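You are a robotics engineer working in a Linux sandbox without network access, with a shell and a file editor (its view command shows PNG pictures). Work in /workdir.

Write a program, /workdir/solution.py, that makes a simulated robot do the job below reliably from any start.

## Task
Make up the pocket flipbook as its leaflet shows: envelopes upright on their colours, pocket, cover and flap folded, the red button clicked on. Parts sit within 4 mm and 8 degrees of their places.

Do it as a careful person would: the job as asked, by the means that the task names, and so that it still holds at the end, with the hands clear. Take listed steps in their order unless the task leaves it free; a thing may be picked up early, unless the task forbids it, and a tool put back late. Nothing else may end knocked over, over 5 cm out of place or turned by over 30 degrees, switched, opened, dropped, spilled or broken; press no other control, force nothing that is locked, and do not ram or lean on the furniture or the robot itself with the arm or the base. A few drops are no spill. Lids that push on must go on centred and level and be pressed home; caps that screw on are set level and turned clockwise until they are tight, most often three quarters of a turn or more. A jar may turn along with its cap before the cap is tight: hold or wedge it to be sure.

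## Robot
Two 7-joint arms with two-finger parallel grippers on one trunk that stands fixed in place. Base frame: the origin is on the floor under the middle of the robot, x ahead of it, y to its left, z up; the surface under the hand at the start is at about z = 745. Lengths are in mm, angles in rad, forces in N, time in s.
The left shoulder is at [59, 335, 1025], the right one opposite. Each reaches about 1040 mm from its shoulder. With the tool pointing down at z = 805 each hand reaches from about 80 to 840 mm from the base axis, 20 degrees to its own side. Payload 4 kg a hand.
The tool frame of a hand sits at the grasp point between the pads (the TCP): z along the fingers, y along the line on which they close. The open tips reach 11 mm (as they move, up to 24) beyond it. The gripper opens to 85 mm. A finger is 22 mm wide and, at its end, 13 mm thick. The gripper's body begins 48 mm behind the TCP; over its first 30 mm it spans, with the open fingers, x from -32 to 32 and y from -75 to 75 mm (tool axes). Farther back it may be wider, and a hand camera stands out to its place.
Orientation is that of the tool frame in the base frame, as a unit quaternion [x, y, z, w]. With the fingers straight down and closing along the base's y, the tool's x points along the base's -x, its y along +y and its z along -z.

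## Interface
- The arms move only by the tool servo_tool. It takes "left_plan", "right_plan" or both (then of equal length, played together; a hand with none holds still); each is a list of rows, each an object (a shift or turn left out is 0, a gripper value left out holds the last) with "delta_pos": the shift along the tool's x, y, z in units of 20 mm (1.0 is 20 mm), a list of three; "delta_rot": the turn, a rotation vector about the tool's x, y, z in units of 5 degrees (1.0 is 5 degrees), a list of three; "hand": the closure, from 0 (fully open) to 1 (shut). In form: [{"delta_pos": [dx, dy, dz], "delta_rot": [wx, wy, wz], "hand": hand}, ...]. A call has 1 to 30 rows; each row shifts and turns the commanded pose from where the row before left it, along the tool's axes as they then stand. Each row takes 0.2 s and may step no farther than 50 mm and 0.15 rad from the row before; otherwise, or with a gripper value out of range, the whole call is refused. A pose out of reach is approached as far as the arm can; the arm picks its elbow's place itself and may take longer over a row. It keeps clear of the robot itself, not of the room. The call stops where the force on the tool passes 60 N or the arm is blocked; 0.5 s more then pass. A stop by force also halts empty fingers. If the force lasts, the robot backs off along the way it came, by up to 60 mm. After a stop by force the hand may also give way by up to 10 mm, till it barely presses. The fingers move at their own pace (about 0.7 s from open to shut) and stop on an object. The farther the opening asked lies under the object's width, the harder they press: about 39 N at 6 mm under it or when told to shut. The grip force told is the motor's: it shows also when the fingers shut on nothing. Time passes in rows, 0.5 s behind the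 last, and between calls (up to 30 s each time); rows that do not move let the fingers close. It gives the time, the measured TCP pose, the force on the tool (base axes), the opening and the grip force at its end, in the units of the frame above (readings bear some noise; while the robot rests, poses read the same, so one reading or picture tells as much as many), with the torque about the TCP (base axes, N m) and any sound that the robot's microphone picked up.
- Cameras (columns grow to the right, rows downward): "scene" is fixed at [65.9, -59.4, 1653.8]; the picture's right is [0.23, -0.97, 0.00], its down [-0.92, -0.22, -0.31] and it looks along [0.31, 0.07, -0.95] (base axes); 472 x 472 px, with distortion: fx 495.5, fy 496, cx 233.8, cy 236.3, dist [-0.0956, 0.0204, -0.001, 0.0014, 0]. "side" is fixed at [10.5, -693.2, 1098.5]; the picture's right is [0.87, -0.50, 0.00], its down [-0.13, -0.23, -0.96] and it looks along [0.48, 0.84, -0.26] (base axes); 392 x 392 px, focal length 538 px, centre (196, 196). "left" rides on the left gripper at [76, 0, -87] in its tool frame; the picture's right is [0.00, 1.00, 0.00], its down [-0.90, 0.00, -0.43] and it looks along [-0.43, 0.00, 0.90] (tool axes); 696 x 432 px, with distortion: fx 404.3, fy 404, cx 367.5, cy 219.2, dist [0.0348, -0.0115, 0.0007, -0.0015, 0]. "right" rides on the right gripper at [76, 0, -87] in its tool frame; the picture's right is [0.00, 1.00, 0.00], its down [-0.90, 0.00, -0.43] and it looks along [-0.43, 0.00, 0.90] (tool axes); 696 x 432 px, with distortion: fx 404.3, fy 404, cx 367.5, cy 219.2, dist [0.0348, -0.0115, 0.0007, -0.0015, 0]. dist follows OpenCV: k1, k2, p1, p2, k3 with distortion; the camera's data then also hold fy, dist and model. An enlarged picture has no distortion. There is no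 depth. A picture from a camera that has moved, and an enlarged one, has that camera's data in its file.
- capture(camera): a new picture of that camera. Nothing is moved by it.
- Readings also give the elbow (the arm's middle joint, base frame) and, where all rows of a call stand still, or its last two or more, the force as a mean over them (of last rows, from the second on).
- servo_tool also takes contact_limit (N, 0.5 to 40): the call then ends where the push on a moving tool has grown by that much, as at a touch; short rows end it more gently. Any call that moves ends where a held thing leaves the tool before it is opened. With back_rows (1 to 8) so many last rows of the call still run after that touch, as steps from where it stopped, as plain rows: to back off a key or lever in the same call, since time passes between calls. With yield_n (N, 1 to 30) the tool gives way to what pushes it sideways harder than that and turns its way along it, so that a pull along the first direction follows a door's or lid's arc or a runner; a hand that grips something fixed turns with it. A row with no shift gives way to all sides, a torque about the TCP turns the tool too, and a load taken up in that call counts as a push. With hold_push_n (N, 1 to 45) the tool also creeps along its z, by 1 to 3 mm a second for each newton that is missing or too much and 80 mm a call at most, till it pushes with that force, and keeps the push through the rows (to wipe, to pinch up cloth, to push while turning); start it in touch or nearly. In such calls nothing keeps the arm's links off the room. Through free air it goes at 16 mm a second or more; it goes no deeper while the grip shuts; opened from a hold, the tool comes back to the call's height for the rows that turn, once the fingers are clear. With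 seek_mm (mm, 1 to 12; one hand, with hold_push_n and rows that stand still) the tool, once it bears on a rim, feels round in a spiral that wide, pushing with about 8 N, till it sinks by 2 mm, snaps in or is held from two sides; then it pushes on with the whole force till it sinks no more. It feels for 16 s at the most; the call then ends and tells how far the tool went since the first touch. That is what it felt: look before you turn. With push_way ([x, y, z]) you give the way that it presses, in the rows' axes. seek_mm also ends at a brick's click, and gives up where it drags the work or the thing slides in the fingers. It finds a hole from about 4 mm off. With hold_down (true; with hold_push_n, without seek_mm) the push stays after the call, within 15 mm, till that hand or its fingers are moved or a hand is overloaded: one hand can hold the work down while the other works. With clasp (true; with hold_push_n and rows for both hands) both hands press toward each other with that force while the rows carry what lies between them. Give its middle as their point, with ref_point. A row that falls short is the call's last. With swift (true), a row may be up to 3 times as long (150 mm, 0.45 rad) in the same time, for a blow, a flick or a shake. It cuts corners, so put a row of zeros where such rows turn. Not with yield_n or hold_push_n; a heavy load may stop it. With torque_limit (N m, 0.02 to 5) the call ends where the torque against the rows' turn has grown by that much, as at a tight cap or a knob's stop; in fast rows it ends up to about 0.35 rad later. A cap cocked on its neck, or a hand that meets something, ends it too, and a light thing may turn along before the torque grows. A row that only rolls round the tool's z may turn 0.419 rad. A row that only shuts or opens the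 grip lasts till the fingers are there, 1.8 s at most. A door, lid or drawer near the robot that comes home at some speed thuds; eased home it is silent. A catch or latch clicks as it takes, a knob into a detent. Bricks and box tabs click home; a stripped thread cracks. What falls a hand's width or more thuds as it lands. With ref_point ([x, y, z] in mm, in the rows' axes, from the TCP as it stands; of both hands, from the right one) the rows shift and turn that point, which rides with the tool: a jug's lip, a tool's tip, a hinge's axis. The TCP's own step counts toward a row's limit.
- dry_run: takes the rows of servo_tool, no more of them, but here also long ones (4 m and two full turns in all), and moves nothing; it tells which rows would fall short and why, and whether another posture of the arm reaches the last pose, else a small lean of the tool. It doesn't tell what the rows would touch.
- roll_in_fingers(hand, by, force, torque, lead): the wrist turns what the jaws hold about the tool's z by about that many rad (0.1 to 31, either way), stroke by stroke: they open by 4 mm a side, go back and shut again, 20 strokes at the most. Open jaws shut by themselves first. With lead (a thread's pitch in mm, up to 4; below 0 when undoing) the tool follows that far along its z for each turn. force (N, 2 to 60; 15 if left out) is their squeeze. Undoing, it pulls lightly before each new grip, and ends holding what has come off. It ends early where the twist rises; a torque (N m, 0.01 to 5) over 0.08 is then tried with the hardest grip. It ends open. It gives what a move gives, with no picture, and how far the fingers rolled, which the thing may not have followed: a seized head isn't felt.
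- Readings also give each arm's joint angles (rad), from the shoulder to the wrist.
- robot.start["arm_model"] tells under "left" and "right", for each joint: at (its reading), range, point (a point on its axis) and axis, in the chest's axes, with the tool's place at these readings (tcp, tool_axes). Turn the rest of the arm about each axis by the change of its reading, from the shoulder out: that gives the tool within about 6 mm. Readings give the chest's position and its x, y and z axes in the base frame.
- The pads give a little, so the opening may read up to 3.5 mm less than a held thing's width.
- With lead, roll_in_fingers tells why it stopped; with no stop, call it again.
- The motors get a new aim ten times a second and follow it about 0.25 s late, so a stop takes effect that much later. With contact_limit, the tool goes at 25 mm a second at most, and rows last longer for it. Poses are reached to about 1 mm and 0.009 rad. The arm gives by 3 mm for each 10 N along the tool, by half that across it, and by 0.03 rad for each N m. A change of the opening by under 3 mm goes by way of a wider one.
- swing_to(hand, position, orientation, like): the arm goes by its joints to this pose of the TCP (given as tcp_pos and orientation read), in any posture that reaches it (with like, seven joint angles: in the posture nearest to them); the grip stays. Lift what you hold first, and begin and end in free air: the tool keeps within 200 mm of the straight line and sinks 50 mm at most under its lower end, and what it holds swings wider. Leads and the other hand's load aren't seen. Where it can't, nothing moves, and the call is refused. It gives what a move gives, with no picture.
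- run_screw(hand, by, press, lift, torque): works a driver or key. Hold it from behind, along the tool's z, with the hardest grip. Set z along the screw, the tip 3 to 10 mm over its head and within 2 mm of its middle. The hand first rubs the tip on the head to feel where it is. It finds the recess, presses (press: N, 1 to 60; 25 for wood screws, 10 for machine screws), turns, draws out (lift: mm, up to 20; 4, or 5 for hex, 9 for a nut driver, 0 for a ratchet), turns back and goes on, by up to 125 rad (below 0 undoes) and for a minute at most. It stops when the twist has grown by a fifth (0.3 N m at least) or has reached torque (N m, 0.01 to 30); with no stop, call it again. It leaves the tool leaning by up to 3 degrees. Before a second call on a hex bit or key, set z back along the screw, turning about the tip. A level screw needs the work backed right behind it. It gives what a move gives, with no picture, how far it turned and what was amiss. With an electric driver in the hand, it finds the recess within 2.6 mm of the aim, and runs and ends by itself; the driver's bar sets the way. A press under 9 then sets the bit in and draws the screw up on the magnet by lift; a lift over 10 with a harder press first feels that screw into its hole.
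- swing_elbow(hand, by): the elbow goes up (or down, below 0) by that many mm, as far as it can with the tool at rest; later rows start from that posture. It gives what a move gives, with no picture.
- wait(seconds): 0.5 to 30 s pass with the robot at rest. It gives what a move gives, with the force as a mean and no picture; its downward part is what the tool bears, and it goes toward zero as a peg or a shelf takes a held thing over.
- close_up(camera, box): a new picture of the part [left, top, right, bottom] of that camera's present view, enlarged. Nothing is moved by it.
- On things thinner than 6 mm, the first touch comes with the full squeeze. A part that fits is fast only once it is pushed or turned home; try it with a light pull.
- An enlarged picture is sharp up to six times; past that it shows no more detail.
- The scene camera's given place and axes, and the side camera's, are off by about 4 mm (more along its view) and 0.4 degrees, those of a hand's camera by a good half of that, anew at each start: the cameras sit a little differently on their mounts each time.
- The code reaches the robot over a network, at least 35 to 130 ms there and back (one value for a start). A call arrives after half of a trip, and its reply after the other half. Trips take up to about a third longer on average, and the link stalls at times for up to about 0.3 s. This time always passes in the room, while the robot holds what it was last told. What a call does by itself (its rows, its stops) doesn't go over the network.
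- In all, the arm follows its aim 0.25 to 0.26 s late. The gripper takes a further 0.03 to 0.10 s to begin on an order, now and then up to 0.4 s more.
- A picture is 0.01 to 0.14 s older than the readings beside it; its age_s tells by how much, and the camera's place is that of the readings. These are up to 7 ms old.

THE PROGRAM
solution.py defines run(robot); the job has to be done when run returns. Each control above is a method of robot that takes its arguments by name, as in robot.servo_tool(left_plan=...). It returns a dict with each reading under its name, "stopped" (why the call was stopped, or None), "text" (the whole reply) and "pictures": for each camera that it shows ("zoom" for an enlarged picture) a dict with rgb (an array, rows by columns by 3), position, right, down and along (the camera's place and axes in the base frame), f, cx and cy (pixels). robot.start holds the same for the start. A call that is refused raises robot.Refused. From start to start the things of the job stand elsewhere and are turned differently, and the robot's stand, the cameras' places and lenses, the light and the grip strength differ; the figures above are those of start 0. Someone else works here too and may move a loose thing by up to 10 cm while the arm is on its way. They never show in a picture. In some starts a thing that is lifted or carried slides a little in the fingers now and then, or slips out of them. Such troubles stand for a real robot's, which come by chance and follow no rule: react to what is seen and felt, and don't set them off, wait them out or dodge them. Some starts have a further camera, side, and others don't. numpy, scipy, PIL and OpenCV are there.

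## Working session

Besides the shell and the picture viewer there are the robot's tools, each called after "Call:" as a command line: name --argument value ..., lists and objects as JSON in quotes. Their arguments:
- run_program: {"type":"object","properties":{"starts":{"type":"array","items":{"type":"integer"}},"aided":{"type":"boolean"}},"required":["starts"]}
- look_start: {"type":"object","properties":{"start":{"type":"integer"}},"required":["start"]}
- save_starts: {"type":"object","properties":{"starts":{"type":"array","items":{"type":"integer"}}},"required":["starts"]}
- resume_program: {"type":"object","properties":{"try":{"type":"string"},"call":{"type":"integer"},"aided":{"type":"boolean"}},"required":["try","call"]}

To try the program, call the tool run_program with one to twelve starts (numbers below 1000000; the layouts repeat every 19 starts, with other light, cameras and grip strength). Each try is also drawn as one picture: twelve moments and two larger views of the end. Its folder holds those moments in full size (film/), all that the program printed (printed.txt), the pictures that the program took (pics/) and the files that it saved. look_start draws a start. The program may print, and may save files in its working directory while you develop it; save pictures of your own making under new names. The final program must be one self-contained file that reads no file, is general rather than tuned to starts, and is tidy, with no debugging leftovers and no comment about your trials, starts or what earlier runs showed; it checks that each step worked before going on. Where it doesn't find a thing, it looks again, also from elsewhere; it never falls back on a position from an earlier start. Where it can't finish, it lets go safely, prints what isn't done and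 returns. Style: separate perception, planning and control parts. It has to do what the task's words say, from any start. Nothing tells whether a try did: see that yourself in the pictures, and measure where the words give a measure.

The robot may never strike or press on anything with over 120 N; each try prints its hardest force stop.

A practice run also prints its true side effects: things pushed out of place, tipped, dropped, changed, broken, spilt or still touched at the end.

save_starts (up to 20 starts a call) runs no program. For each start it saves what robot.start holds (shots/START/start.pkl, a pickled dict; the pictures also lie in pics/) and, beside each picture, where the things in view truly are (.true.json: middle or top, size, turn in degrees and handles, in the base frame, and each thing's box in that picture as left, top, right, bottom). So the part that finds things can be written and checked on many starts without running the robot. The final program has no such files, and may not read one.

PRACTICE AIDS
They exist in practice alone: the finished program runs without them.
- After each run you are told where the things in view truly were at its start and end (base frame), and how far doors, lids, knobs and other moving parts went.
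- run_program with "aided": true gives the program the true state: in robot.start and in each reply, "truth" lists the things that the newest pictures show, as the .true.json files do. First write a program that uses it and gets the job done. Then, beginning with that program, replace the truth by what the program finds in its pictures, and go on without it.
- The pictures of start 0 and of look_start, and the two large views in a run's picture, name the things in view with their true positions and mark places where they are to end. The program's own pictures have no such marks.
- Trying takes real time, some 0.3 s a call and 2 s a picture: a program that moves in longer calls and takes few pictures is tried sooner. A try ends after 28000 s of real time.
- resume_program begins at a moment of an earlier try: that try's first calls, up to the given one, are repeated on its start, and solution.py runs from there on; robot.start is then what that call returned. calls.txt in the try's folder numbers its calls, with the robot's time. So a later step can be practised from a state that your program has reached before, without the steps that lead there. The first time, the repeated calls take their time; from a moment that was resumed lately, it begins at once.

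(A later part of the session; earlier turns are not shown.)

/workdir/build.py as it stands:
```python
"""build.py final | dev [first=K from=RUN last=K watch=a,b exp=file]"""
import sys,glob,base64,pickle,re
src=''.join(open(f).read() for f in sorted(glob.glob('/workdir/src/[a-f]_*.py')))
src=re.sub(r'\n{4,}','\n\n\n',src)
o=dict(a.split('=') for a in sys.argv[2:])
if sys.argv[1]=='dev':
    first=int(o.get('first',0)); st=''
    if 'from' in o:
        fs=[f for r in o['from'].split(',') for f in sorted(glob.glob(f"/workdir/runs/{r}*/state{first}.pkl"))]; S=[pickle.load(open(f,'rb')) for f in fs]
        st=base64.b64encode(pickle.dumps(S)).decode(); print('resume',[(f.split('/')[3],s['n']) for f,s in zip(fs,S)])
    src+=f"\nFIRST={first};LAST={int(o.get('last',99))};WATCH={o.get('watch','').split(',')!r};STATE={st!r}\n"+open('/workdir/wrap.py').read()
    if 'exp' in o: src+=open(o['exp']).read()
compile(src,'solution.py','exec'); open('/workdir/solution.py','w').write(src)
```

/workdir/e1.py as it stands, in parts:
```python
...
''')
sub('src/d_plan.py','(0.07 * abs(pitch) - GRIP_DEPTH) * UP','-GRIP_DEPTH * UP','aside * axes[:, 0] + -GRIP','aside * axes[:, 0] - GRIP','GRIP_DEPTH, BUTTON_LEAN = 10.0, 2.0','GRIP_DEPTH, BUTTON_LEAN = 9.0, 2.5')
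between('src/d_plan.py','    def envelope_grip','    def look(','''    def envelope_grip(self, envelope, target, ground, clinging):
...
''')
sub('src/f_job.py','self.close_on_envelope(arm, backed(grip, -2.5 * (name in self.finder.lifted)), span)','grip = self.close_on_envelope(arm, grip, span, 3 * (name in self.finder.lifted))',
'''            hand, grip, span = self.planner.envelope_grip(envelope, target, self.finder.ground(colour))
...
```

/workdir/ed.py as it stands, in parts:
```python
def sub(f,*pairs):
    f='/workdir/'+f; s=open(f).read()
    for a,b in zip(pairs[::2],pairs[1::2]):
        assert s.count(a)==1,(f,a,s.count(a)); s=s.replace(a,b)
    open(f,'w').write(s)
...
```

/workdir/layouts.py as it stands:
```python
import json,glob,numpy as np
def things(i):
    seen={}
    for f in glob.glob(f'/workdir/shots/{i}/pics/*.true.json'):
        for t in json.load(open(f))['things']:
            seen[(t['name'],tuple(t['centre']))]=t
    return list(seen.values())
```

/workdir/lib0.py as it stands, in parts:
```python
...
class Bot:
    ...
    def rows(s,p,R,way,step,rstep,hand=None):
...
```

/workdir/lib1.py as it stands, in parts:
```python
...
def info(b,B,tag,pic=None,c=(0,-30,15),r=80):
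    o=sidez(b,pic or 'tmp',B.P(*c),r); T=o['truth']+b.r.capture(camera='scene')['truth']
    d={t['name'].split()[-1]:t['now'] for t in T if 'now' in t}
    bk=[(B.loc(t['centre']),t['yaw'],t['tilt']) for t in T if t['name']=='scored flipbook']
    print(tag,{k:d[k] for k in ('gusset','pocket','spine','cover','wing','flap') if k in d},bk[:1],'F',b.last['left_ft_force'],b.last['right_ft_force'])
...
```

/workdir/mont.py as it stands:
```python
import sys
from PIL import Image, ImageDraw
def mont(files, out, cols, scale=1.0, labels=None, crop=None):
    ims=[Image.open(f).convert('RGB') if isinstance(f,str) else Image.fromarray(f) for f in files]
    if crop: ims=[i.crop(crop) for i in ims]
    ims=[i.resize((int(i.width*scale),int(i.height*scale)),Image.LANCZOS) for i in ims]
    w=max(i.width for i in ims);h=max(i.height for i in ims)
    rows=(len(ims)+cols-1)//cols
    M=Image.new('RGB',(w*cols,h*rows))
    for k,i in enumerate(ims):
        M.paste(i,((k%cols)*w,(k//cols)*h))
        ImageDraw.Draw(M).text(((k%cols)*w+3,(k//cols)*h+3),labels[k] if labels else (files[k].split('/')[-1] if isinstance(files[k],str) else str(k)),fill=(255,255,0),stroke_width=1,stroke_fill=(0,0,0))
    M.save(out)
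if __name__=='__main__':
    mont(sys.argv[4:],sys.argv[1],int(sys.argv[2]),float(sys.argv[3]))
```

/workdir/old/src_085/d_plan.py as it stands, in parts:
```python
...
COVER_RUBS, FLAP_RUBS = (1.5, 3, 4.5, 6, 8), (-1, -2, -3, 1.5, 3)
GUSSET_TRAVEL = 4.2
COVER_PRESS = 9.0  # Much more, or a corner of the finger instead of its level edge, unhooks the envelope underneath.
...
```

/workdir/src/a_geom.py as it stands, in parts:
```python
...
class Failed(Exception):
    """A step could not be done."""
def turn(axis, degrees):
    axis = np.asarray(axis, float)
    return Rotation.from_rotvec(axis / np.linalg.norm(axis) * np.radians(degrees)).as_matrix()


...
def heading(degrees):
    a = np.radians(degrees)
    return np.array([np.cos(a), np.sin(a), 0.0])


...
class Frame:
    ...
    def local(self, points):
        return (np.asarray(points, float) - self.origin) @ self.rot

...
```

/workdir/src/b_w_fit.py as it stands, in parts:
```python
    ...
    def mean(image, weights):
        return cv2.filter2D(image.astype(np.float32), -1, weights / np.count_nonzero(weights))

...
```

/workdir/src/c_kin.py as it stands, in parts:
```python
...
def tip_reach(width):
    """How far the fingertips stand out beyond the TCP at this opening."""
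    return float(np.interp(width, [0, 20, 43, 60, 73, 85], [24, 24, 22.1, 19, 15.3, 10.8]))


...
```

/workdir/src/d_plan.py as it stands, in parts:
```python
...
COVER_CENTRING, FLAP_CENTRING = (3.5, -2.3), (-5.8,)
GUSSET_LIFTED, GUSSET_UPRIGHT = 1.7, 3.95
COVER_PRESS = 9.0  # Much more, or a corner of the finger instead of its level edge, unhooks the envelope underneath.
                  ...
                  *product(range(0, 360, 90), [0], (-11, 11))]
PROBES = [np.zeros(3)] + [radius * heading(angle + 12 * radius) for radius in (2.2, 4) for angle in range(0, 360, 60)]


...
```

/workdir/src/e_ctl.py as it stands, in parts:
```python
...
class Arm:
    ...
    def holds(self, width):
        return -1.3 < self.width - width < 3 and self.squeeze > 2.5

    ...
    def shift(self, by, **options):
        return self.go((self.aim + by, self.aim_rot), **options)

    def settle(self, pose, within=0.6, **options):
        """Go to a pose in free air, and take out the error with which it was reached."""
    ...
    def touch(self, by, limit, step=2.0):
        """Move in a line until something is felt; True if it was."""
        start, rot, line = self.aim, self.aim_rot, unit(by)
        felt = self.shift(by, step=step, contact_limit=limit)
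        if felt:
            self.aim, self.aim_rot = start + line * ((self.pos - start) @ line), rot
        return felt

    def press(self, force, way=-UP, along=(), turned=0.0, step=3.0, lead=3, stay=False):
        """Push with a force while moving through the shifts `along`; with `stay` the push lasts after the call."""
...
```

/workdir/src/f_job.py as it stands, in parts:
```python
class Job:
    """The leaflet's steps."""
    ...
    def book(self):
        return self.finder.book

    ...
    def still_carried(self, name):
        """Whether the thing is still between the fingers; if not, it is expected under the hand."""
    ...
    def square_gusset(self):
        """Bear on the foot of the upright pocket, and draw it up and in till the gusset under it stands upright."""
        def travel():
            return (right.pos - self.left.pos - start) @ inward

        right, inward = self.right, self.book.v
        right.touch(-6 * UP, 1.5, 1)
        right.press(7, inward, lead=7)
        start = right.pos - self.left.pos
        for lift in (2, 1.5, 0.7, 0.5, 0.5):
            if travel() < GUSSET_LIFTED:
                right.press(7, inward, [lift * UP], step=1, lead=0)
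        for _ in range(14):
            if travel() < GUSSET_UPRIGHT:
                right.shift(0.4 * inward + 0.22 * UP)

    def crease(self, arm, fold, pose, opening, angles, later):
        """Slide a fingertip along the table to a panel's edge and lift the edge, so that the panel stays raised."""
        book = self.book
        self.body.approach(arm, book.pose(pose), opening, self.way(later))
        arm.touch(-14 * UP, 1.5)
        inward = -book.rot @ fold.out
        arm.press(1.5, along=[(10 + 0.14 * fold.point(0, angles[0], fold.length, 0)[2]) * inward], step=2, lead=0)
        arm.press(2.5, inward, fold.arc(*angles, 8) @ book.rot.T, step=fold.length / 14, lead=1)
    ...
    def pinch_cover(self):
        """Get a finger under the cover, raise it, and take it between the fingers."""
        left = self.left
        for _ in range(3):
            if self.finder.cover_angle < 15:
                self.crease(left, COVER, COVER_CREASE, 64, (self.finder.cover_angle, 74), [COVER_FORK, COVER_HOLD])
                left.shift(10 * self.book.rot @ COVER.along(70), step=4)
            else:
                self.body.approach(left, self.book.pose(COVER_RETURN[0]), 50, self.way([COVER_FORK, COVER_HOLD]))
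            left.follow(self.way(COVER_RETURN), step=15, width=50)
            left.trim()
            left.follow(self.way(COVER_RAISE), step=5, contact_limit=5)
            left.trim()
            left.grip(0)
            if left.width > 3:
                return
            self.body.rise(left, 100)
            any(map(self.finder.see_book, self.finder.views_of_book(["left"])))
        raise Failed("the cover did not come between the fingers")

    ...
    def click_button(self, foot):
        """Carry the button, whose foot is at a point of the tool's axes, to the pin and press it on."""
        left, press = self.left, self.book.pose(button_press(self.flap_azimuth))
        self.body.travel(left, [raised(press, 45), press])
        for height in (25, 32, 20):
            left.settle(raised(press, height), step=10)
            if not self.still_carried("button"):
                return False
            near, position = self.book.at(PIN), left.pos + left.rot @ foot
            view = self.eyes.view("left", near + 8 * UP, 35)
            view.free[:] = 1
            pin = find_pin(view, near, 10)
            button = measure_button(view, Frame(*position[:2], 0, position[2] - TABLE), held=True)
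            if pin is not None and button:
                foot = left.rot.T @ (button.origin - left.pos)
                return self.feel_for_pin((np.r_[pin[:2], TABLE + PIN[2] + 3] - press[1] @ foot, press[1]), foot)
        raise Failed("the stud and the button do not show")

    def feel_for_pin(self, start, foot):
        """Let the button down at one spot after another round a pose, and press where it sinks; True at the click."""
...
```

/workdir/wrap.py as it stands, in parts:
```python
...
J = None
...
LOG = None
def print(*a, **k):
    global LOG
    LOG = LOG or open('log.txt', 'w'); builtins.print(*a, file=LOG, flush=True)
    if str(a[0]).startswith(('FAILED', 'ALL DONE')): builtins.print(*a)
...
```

Call:
run_program --starts '[19]' --aided true

```text
start 19: the program ran to its end; ended at 19 s after 21 calls; force stops 0; side effects: none; picture: runs/111_start19/film.png
truly, at the start (base frame, mm): scored flipbook middle [326.0, 0.0, 755.0], turned -69.0 degrees; hook-backed envelope middle [450.0, 196.0, 759.0], turned -83.0 degrees; hook-backed envelope middle [347.0, -198.0, 759.0], turned -85.0 degrees; hook-backed envelope middle [432.0, -190.0, 759.0], turned -85.0 degrees; hook-backed envelope middle [365.0, 186.0, 759.0], turned -83.0 degrees; closure button middle [485.0, 4.0, 751.0], turned -83.0 degrees; envelope rest middle [390.0, -194.0, 751.0], turned 5.0 degrees; scored flipbook closure flap middle [351.0, -66.0, 752.0], turned to 22.0 degrees (shut 90.0, open 0.0); scored flipbook wing middle [344.0, -45.0, 746.0], turned to -0.0 degrees (shut 90.0, open 0.0); envelope rest middle [407.0, 191.0, 751.0], turned 7.0 degrees; snowy roof middle [372.0, 298.0, 775.0], turned -90.0 degrees; pocket flipbook leaflet middle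 [636.0, 41.0, 878.0], turned -89.0 degrees; window wall middle [469.0, 330.0, 780.0], turned -90.0 degrees; tall fir half middle [531.0, 310.0, 797.0], turned -90.0 degrees; scored flipbook pocket middle [257.0, -39.0, 751.0], turned to 20.0 degrees (shut 90.0, open 0.0); scored flipbook cover middle [292.0, 87.0, 751.0], turned to 6.9 degrees (shut 90.0, open 0.0)
truly, at the end (base frame, mm): scored flipbook middle [326.0, 0.0, 755.0], turned -69.0 degrees; hook-backed envelope middle [450.0, 196.0, 759.0], turned -83.0 degrees; hook-backed envelope middle [347.0, -198.0, 759.0], turned -85.0 degrees; hook-backed envelope middle [432.0, -190.0, 759.0], turned -85.0 degrees; hook-backed envelope middle [365.0, 186.0, 759.0], turned -83.0 degrees; closure button middle [485.0, 4.0, 751.0], turned -83.0 degrees; scored flipbook closure flap middle [351.0, -66.0, 752.0], turned to 22.0 degrees (shut 90.0, open 0.0); envelope rest middle [390.0, -194.0, 751.0], turned 5.0 degrees; scored flipbook wing middle [344.0, -45.0, 746.0], turned to -0.0 degrees (shut 90.0, open 0.0); scored flipbook pocket middle [257.0, -39.0, 751.0], turned to 20.0 degrees (shut 90.0, open 0.0); scored flipbook gusset middle [268.0, -23.0, 746.0], turned to -0.0 degrees (shut 90.0, open 0.0); scored flipbook spine middle [308.0, 44.0, 746.0], turned to -0.0 degrees (shut 90.0, open 0.0); pocket flipbook leaflet middle [636.0, 41.0, 878.0], turned -89.0 degrees; scored flipbook cover middle [292.0, 87.0, 751.0], turned to 6.9 degrees (shut 90.0, open 0.0); envelope rest middle [407.0, 191.0, 751.0], turned 7.0 degrees; snowy roof middle [372.0, 298.0, 775.0], turned -90.0 degrees
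truly, parts that move: scored flipbook closure flap turns from 90 (shut) to 0 (open) degrees: 22 at the start, 22 to 22 on the way, 22 at the end; scored flipbook wing turns from 90 (shut) to 0 (open) degrees: -0 at the start, -0 to -0 on the way, -0 at the end; scored flipbook pocket turns from 90 (shut) to 0 (open) degrees: 20 at the start, 20 to 20 on the way, 20 at the end; scored flipbook cover turns from 90 (shut) to 0 (open) degrees: 6.9 at the start, 6.9 to 6.9 on the way, 6.9 at the end; scored flipbook gusset turns from 90 (shut) to 0 (open) degrees: -0 at the start, -0 to -0 on the way, -0 at the end; scored flipbook spine turns from 90 (shut) to 0 (open) degrees: -0 at the start, -0 to -0 on the way, -0 at the end
-2 [-0.3  0.4 -0.3] [ -7.   2. -10.   1.   4.  -2.  30.]
-4 [ 0.9  0.4 -1. ] [-10.   9. -19.  -3.  14.   4.  61.]
-8 [ 0.2 -1.3 -0.3] [-28.   5. -39.   2.  21.   1. 118.]
-2 [-0.2  1.1  0.7] [ -5.   2. -10.   0.   7.   2.  31.]
-4 [ 0.  -0.5  0.1] [-10.   4. -21.   0.  14.   4.  60.]
-8 [ 0.9 -0.5 -0.6] [-25.   8. -37.  -2.  25.   3. 117.]
-2 [ 0.4  0.7 -0.1] [ -3.   6. -11.  -9.   6.   7.  30.]
-4 [-0.7 -0.5  0.5] [-13.  -2. -19.  11.  14.  -7.  54.]
-8 [ 0.5 -0.4 -0.4] [-24.  16. -40.  -9.  22.  17. 122.]
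-2 [-0.2  0.   0.4] [ -9.  -2. -13.   5.   7.  -5.  30.]
-4 [ 0.   0.1 -0.6] [ -9.   5. -19.   0.  16.   4.  56.]
-8 [ 0.1 -0.7  1. ] [-24.   9. -40.   0.  24.   8. 118.]
-2 [-0.1  0.2  0.2] [-4.  5. -8. -3.  5.  7. 30.]
-4 [ 0.4 -0.8  0.6] [-14.   4. -21.   0.  12.   5.  58.]
-8 [-0.2  0.7 -0.4] [-19.  16. -40.  -2.  28.  10. 120.]
```

```bash
cd /workdir && cat > solution.py <<'E'
import numpy as np
from scipy.spatial.transform import Rotation as R
np.set_printoptions(precision=1, suppress=True, linewidth=200)
def run(robot):
    r = robot.servo_tool(right_plan=[{"delta_pos":[0,0,1.0],"delta_rot":[0.3,0.2,1.5]}]*8)
    for row in [{"delta_pos":[0,0.2/20,0]}]*20+[{"delta_rot":[0.2/5,0,0]}]*16:
        p,j,q=np.array(r["right_tcp_pos"]),np.array(r["right_joint angles"]),R.from_quat(r["right_orientation"])
        r = robot.servo_tool(right_plan=[row])
        d=r["right_tcp_pos"]-p
        print(list(row)[0][6], d, np.round((R.from_quat(r["right_orientation"])*q.inv()).as_rotvec()*1000).astype(int), np.round((r["right_joint angles"]-j)*1000).astype(int)) if np.abs(r["right_joint angles"]-j).max()>0.0015 or np.abs(d).max()>0.25 else print('.',end='')
E
```

```text
(no output)
```

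Call:
run_program --starts '[19]' --aided true

```text
start 19: the program ran to its end; ended at 30 s after 37 calls; force stops 0; side effects: none; picture: runs/112_start19/film.png
truly, at the start (base frame, mm): scored flipbook middle [326.0, 0.0, 755.0], turned -69.0 degrees; hook-backed envelope middle [450.0, 196.0, 759.0], turned -83.0 degrees; hook-backed envelope middle [347.0, -198.0, 759.0], turned -85.0 degrees; hook-backed envelope middle [432.0, -190.0, 759.0], turned -85.0 degrees; hook-backed envelope middle [365.0, 186.0, 759.0], turned -83.0 degrees; closure button middle [485.0, 4.0, 751.0], turned -83.0 degrees; envelope rest middle [390.0, -194.0, 751.0], turned 5.0 degrees; scored flipbook closure flap middle [351.0, -66.0, 752.0], turned to 22.0 degrees (shut 90.0, open 0.0); scored flipbook wing middle [344.0, -45.0, 746.0], turned to -0.0 degrees (shut 90.0, open 0.0); envelope rest middle [407.0, 191.0, 751.0], turned 7.0 degrees; snowy roof middle [372.0, 298.0, 775.0], turned -90.0 degrees; pocket flipbook leaflet middle [636.0, 41.0, 878.0], turned -89.0 degrees; window wall middle [469.0, 330.0, 780.0], turned -90.0 degrees; tall fir half middle [531.0, 310.0, 797.0], turned -90.0 degrees; scored flipbook pocket middle [257.0, -39.0, 751.0], turned to 20.0 degrees (shut 90.0, open 0.0); scored flipbook cover middle [292.0, 87.0, 751.0], turned to 6.9 degrees (shut 90.0, open 0.0)
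truly, at the end (base frame, mm): scored flipbook middle [326.0, 0.0, 755.0], turned -69.0 degrees; hook-backed envelope middle [450.0, 196.0, 759.0], turned -83.0 degrees; hook-backed envelope middle [347.0, -198.0, 759.0], turned -85.0 degrees; hook-backed envelope middle [432.0, -190.0, 759.0], turned -85.0 degrees; hook-backed envelope middle [365.0, 186.0, 759.0], turned -83.0 degrees; closure button middle [485.0, 4.0, 751.0], turned -83.0 degrees; envelope rest middle [390.0, -194.0, 751.0], turned 5.0 degrees; scored flipbook closure flap middle [351.0, -66.0, 752.0], turned to 22.0 degrees (shut 90.0, open 0.0); scored flipbook wing middle [344.0, -45.0, 746.0], turned to -0.0 degrees (shut 90.0, open 0.0); scored flipbook pocket middle [257.0, -39.0, 751.0], turned to 20.0 degrees (shut 90.0, open 0.0); scored flipbook gusset middle [268.0, -23.0, 746.0], turned to -0.0 degrees (shut 90.0, open 0.0); scored flipbook spine middle [308.0, 44.0, 746.0], turned to -0.0 degrees (shut 90.0, open 0.0); pocket flipbook leaflet middle [636.0, 41.0, 878.0], turned -89.0 degrees; scored flipbook cover middle [292.0, 87.0, 751.0], turned to 6.9 degrees (shut 90.0, open 0.0); envelope rest middle [407.0, 191.0, 751.0], turned 7.0 degrees; snowy roof middle [372.0, 298.0, 775.0], turned -90.0 degrees
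truly, parts that move: scored flipbook closure flap turns from 90 (shut) to 0 (open) degrees: 22 at the start, 22 to 22 on the way, 22 at the end; scored flipbook wing turns from 90 (shut) to 0 (open) degrees: -0 at the start, -0 to -0 on the way, -0 at the end; scored flipbook pocket turns from 90 (shut) to 0 (open) degrees: 20 at the start, 20 to 20 on the way, 20 at the end; scored flipbook cover turns from 90 (shut) to 0 (open) degrees: 6.9 at the start, 6.9 to 6.9 on the way, 6.9 at the end; scored flipbook gusset turns from 90 (shut) to 0 (open) degrees: -0 at the start, -0 to -0 on the way, -0 at the end; scored flipbook spine turns from 90 (shut) to 0 (open) degrees: -0 at the start, -0 to -0 on the way, -0 at the end
p [ 0.2 -0.1  0.2] [0 0 0] [-1  0  0  0 -2  2  2]
p [ 0.6  1.  -2. ] [0 0 0] [ 1  6  0 -2  2 -3 -2]
p [0.1 0.  0. ] [0 0 0] [ 0 -2  0  0  0  0  0]
.p [-0.1 -0.3 -1.1] [0 0 0] [ 0  2  0  2  0 -4  0]
p [-0.1  1.9  1. ] [0 0 0] [ 4  0  0 -3  0  4 -1]
.p [-0.2 -0.1 -1. ] [0 0 2] [ 0  1  0  1  0 -2  0]
....p [1.4 0.3 0.1] [0 0 2] [ 0  2  0 -5  1  2  0]
....p [0.5 0.9 0.1] [0 0 0] [ 2  2  0 -3  0  1  0]
p [ 0.9 -0.7  0. ] [0 0 0] [-2  2  1 -2  0  0  1]
p [ 0.7  1.  -0.4] [0 0 0] [ 2  1  0 -2  0  2 -1]
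.r [-0.9 -1.2  1.2] [0 0 0] [-2 -3 -1  2  0  0  1]
r [0.3 0.1 0.1] [ 0 12 -2] [ -2   9   0 -12  -3  18   6]
r [-0.9  0.9 -1.2] [0 0 0] [ 2  0  0  3  0 -6 -4]
.r [1.1 0.7 0.5] [-7  4  1] [  5   7   1 -14   2  14  -2]
r [ 0.  -0.2 -0.1] [0 0 0] [0 0 0 2 0 0 0]
r [0.  0.2 0. ] [-8  7 -1] [ 5  3  4 -9  1 11 -3]
r [ 0.1 -0.1 -0.1] [0 0 0] [0 2 0 0 0 0 0]
r [-0.7 -0.3 -1. ] [4 7 1] [-7  3 -4 -2 -3  1  7]
r [-0.1 -0.1  0.2] [-9  5  1] [ 6  4  2 -6  2 13 -4]
r [ 0.1 -0.1  0.3] [ 2 -1  0] [0 0 0 0 0 0 0]
.r [0.4 0.5 0. ] [-5  3 -1] [  5   5   4 -11   1  10  -3]
r [-0.2  0.  -0.1] [0 0 0] [ 0  2 -2  0  0  0  0]
r [-0.4 -1.  -0.9] [-2 13  1] [-2  8  0 -7 -3 12  5]
```

```bash
cd /workdir && cat > hg.py <<'E'
import re,glob,sys,numpy as np
R=[]
for pat in sys.argv[1:]:
  for f in sorted(glob.glob(f'runs/{pat}*/log.txt')):
    t=open(f).read()
    d=re.findall(r'# done9 g(\d+) p(\d+) s(\d+) c(\d+) w(\d+) f(\d+)',t)
    if d: R.append([*map(int,d[0])])
R=np.array(R); print(len(R),'mean',R.mean(0).round(1),'sd',R.std(0).round(1),'in8',(np.abs(R-90)<=8).mean(0).round(2),(np.abs(R-90)<=8).all(1).mean())
print('spine',np.sort(R[:,2])); print('wing',np.sort(R[:,4])); print('gusset',np.sort(R[:,0]))
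E
python hg.py 092 093 096 097 099 101 109; git -C /workdir status 2>/dev/null | head -2; grep -n "CENTRING" old/src_108/d_plan.py; for r in 092_start171 096_start187 097_start189; do grep -h "^COVER_CENTRING" runs/$r/solution.py; done
```

```text
31 mean [85.7 94.1 88.2 92.1 88.1 93. ] sd [5.9 5.9 3.5 3.5 2.5 2.5] in8 [0.74 0.74 0.97 0.97 1.   1.  ] 0.7419354838709677
spine [80 82 82 84 85 85 86 86 86 87 87 87 88 88 88 88 88 88 89 89 90 90 90 90
 91 91 92 93 93 95 95]
wing [83 84 84 85 85 86 86 86 87 87 87 87 88 88 88 88 88 88 89 89 89 90 90 90
 90 90 90 91 91 92 95]
gusset [76 76 76 78 79 79 80 81 82 83 83 83 84 85 85 85 86 86 88 88 88 89 90 90
 92 92 92 92 96 96 97]
94:COVER_CENTRING, FLAP_CENTRING = (3.5, -2.3), (-5.8,)
COVER_CENTRING, FLAP_CENTRING = (3.5, -2.3), (-5.8,)
COVER_CENTRING, FLAP_CENTRING = (3.5, -2.3), (-5.8,)
COVER_CENTRING, FLAP_CENTRING = (3.5, -2.3), (-5.8,)
```

```bash
cd /workdir && cat ed.py && cat > /tmp/e.py <<'E'
from ed import sub
sub('src/f_job.py','''        """Bear on the foot of the upright pocket, and draw it up and in till the gusset under it stands upright."""
        def travel():
            return (right.pos - self.left.pos - start) @ inward

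        right, inward = self.right, self.book.v
        right.touch(-6 * UP, 1.5, 1)
        right.press(7, inward, lead=7)
        start = right.pos - self.left.pos
        for lift in (2, 1.5, 0.7, 0.5, 0.5):
            if travel() < GUSSET_LIFTED:
                right.press(7, inward, [lift * UP], step=1, lead=0)
        for _ in range(14):
            if travel() < GUSSET_UPRIGHT:
                right.shift(0.4 * inward + 0.22 * UP)
''','''        """Bear on the foot of the upright pocket, and draw it up and in till the gusset under it stands upright.

        The last stretch is made by tilting the hand, which moves its tip in finer steps than shifting it does.
        """
        def reached():
            return (right.pos + tip_reach(0) * right.rot[:, 2] - self.left.pos) @ inward

        right, inward = self.right, self.book.v
        right.touch(-6 * UP, 1.5, 1)
        right.press(7, inward, lead=7)
        upright = reached() + GUSSET_TRAVEL
        for lift in (2, 1.2, 0.7, 0.5, 0.5):
            if upright - reached() > 3:
                right.press(7, inward, [lift * UP], step=1, lead=0)
        for _ in range(14):
            if (missing := upright - reached()) > 1.3:
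                right.shift(0.4 * inward + 0.15 * missing * UP)
        for _ in range(6):
            if (missing := upright - reached()) > 0.15:
                tilt = turn(self.book.u, np.degrees(min(missing, 1.3) / tip_reach(0)))
                right.go((right.aim - 0.2 * inward, tilt @ right.aim_rot))
''')
sub('src/d_plan.py','GUSSET_LIFTED, GUSSET_UPRIGHT = 1.7, 3.95','GUSSET_TRAVEL = 4.2')
sub('src/d_plan.py','''PROBES = [np.zeros(3)] + [radius * heading(angle + 12 * radius) for radius in (2.2, 4) for angle in range(0, 360, 60)]
''','''BUTTON_CATCH = 1.7


def likeliest_offset(misses):
    """Where to let the button down next, given the offsets at which it has come to stand on top of the pin."""
    def catches(offsets):
        return np.exp(-(np.linalg.norm(spots - offsets, axis=-1) / BUTTON_CATCH) ** 4)

    spots = np.array([[x, y, 0] for x, y in product(np.linspace(-6, 6, 25), repeat=2)])
    chance = np.exp(-np.linalg.norm(spots, axis=1) / 1.2) * np.prod([1 - 0.95 * catches(miss) for miss in misses], 0)
    return spots[(catches(spots[:, None]) @ chance).argmax()]
''')
sub('src/f_job.py','''        for height in (25, 32, 20):''','''        for height in (25, 32, 20, 28):''')
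sub('src/f_job.py','''                return self.feel_for_pin((np.r_[pin[:2], TABLE + PIN[2] + 3] - press[1] @ foot, press[1]), foot)
        raise Failed("the stud and the button do not show")
''','''                if self.feel_for_pin((np.r_[pin[:2], TABLE + PIN[2] + 3] - press[1] @ foot, press[1]), foot):
                    return True
        raise Failed("the button did not find the stud")
''')
sub('src/f_job.py','''        left = self.left
        left.clicked = False
        for offset in PROBES:
            left.settle((start[0] + offset, start[1]), within=0.3, step=5)
            left.touch(-14 * UP, 2.5, 1)
            if left.clicked or (left.pos + left.rot @ foot)[2] - TABLE < PIN[2] - 2.5:
                left.press(10, lead=5)
                if left.clicked:
                    return True
            left.go((np.r_[left.aim[:2], start[0][2]], start[1]), step=3)
            if not self.still_carried("button"):
                return False
        raise Failed("the button did not find the stud")
''','''        left, misses = self.left, []
        left.clicked = False
        while len(misses) < 8 and left.holds(self.span):
            left.settle((start[0] + likeliest_offset(misses), start[1]), step=5)
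            left.touch(-14 * UP, 2.5, 1)
            reached = left.pos + left.rot @ foot
            if left.clicked or reached[2] < TABLE + PIN[2] - 0.6:
                left.press(10, lead=8)
                if left.clicked:
                    return True
            misses.append((reached - start[0] - start[1] @ foot) * [1, 1, 0])
            left.go((np.r_[left.aim[:2], start[0][2]], start[1]), step=3)
        return False
''')
E
PYTHONPATH=. python /tmp/e.py && cat > exp_r.py <<'E'

import sys
_play = Arm.play
def play(self, rows, **k):
    r = _play(self, rows, **k); f = sys._getframe(1); names = []
    while f: names.append(f.f_code.co_name); f = f.f_back
    if 'square_gusset' in names:
        o = J.left; tip = self.pos + 24 * self.rot[:, 2]
        builtins.print('  FINE square_gusset r', np.round(J.book.local(tip), 2).tolist(), 'other', np.round(J.book.local(o.pos)[:2], 2).tolist(), 'F', np.round(self.force @ J.book.rot, 1).tolist(), end=' ', file=LOG)
        if np.any(rows[0].get('delta_rot', 0)) and np.linalg.norm(rows[0]['delta_rot']) > 0.03 or len(rows) > 1: info('fine', r=60)
        else: builtins.print('   # fine g0 p0', file=LOG)
    return r
Arm.play = play
_feel = Job.feel_for_pin; NF = [0]
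def feel(self, start, foot):
    NF[0] += 1; off = (NF[0] == 1) * 2.2 * heading(self.book.origin[0] * 7777); print('   OFFSET', off @ self.book.rot)
    return _feel(self, (start[0] + off, start[1]), foot)
Job.feel_for_pin = feel
E
cat > /tmp/t.py <<'E'
exec(open('dev.py').read())
m=[]
t=time.time()
for k in range(8):
    o=likeliest_offset(m); print(o); m.append(o)
print(time.time()-t)
E
PYTHONPATH=. python /tmp/t.py; python build.py dev exp=exp_r.py
```

```text
def sub(f,*pairs):
    f='/workdir/'+f; s=open(f).read()
    for a,b in zip(pairs[::2],pairs[1::2]):
        assert s.count(a)==1,(f,a,s.count(a)); s=s.replace(a,b)
    open(f,'w').write(s)
def between(f,a,b,new):
    f='/workdir/'+f; s=open(f).read(); i=s.index(a); j=s.index(b,i+1) if b else len(s); open(f,'w').write(s[:i]+new+s[j:])
Traceback (most recent call last):
  File "/tmp/t.py", line 1, in <module>
    exec(open('dev.py').read())
    ~~~~^^^^^^^^^^^^^^^^^^^^^^^
  File "<string>", line 3, in <module>
  File "<string>", line 10, in <module>
ModuleNotFoundError: No module named 'cv2'
```

```bash
cd /workdir && which -a python python3; python --version; python -c "import cv2" ; python3 -c "import cv2; print(cv2.__version__)"; pip list 2>/dev/null | head -30; cat mk.sh hs.sh | head -20; grep -rn "cv2\|sys.path" dev.py mock.py layouts.py mont.py | head; ls /tmp/*.py | head -30
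```

```text
/bin/python
/bin/python3
Python 3.13.15
4.12.0
cat lib0.py lib1.py ${1:-exp.py} > solution.py
# hinge summary: last gusset-squaring state, and the states after each step
for f in /workdir/runs/$1*/log.txt; do echo $(echo $f | cut -d/ -f4) sq $(grep "FINE square_gusset" $f | tail -1 | grep -o "g[0-9]* p[-0-9]*") $(grep -hE "# done[6789] |FAILED" $f | sed 's/\[.*//; s/#//; s/done//; s/ [wf]-*[0-9] / /; s/ s0 c[0-9].*//'); done
mock.py:59:cv2.setNumThreads(1)
/tmp/a.py
/tmp/c.py
/tmp/e.py
/tmp/g.py
/tmp/t.py
```

```bash
cd /workdir && PYTHONPATH=.:$PYTHONPATH python /tmp/t.py
```

```text
[0. 0. 0.]
[-0.5 -1.5  0. ]
[1.  1.5 0. ]
[-2.  1.  0.]
[ 2. -1.  0.]
[-2.5 -1.5  0. ]
[-0.5  3.   0. ]
[ 0.5 -3.5  0. ]
0.43709659576416016
```

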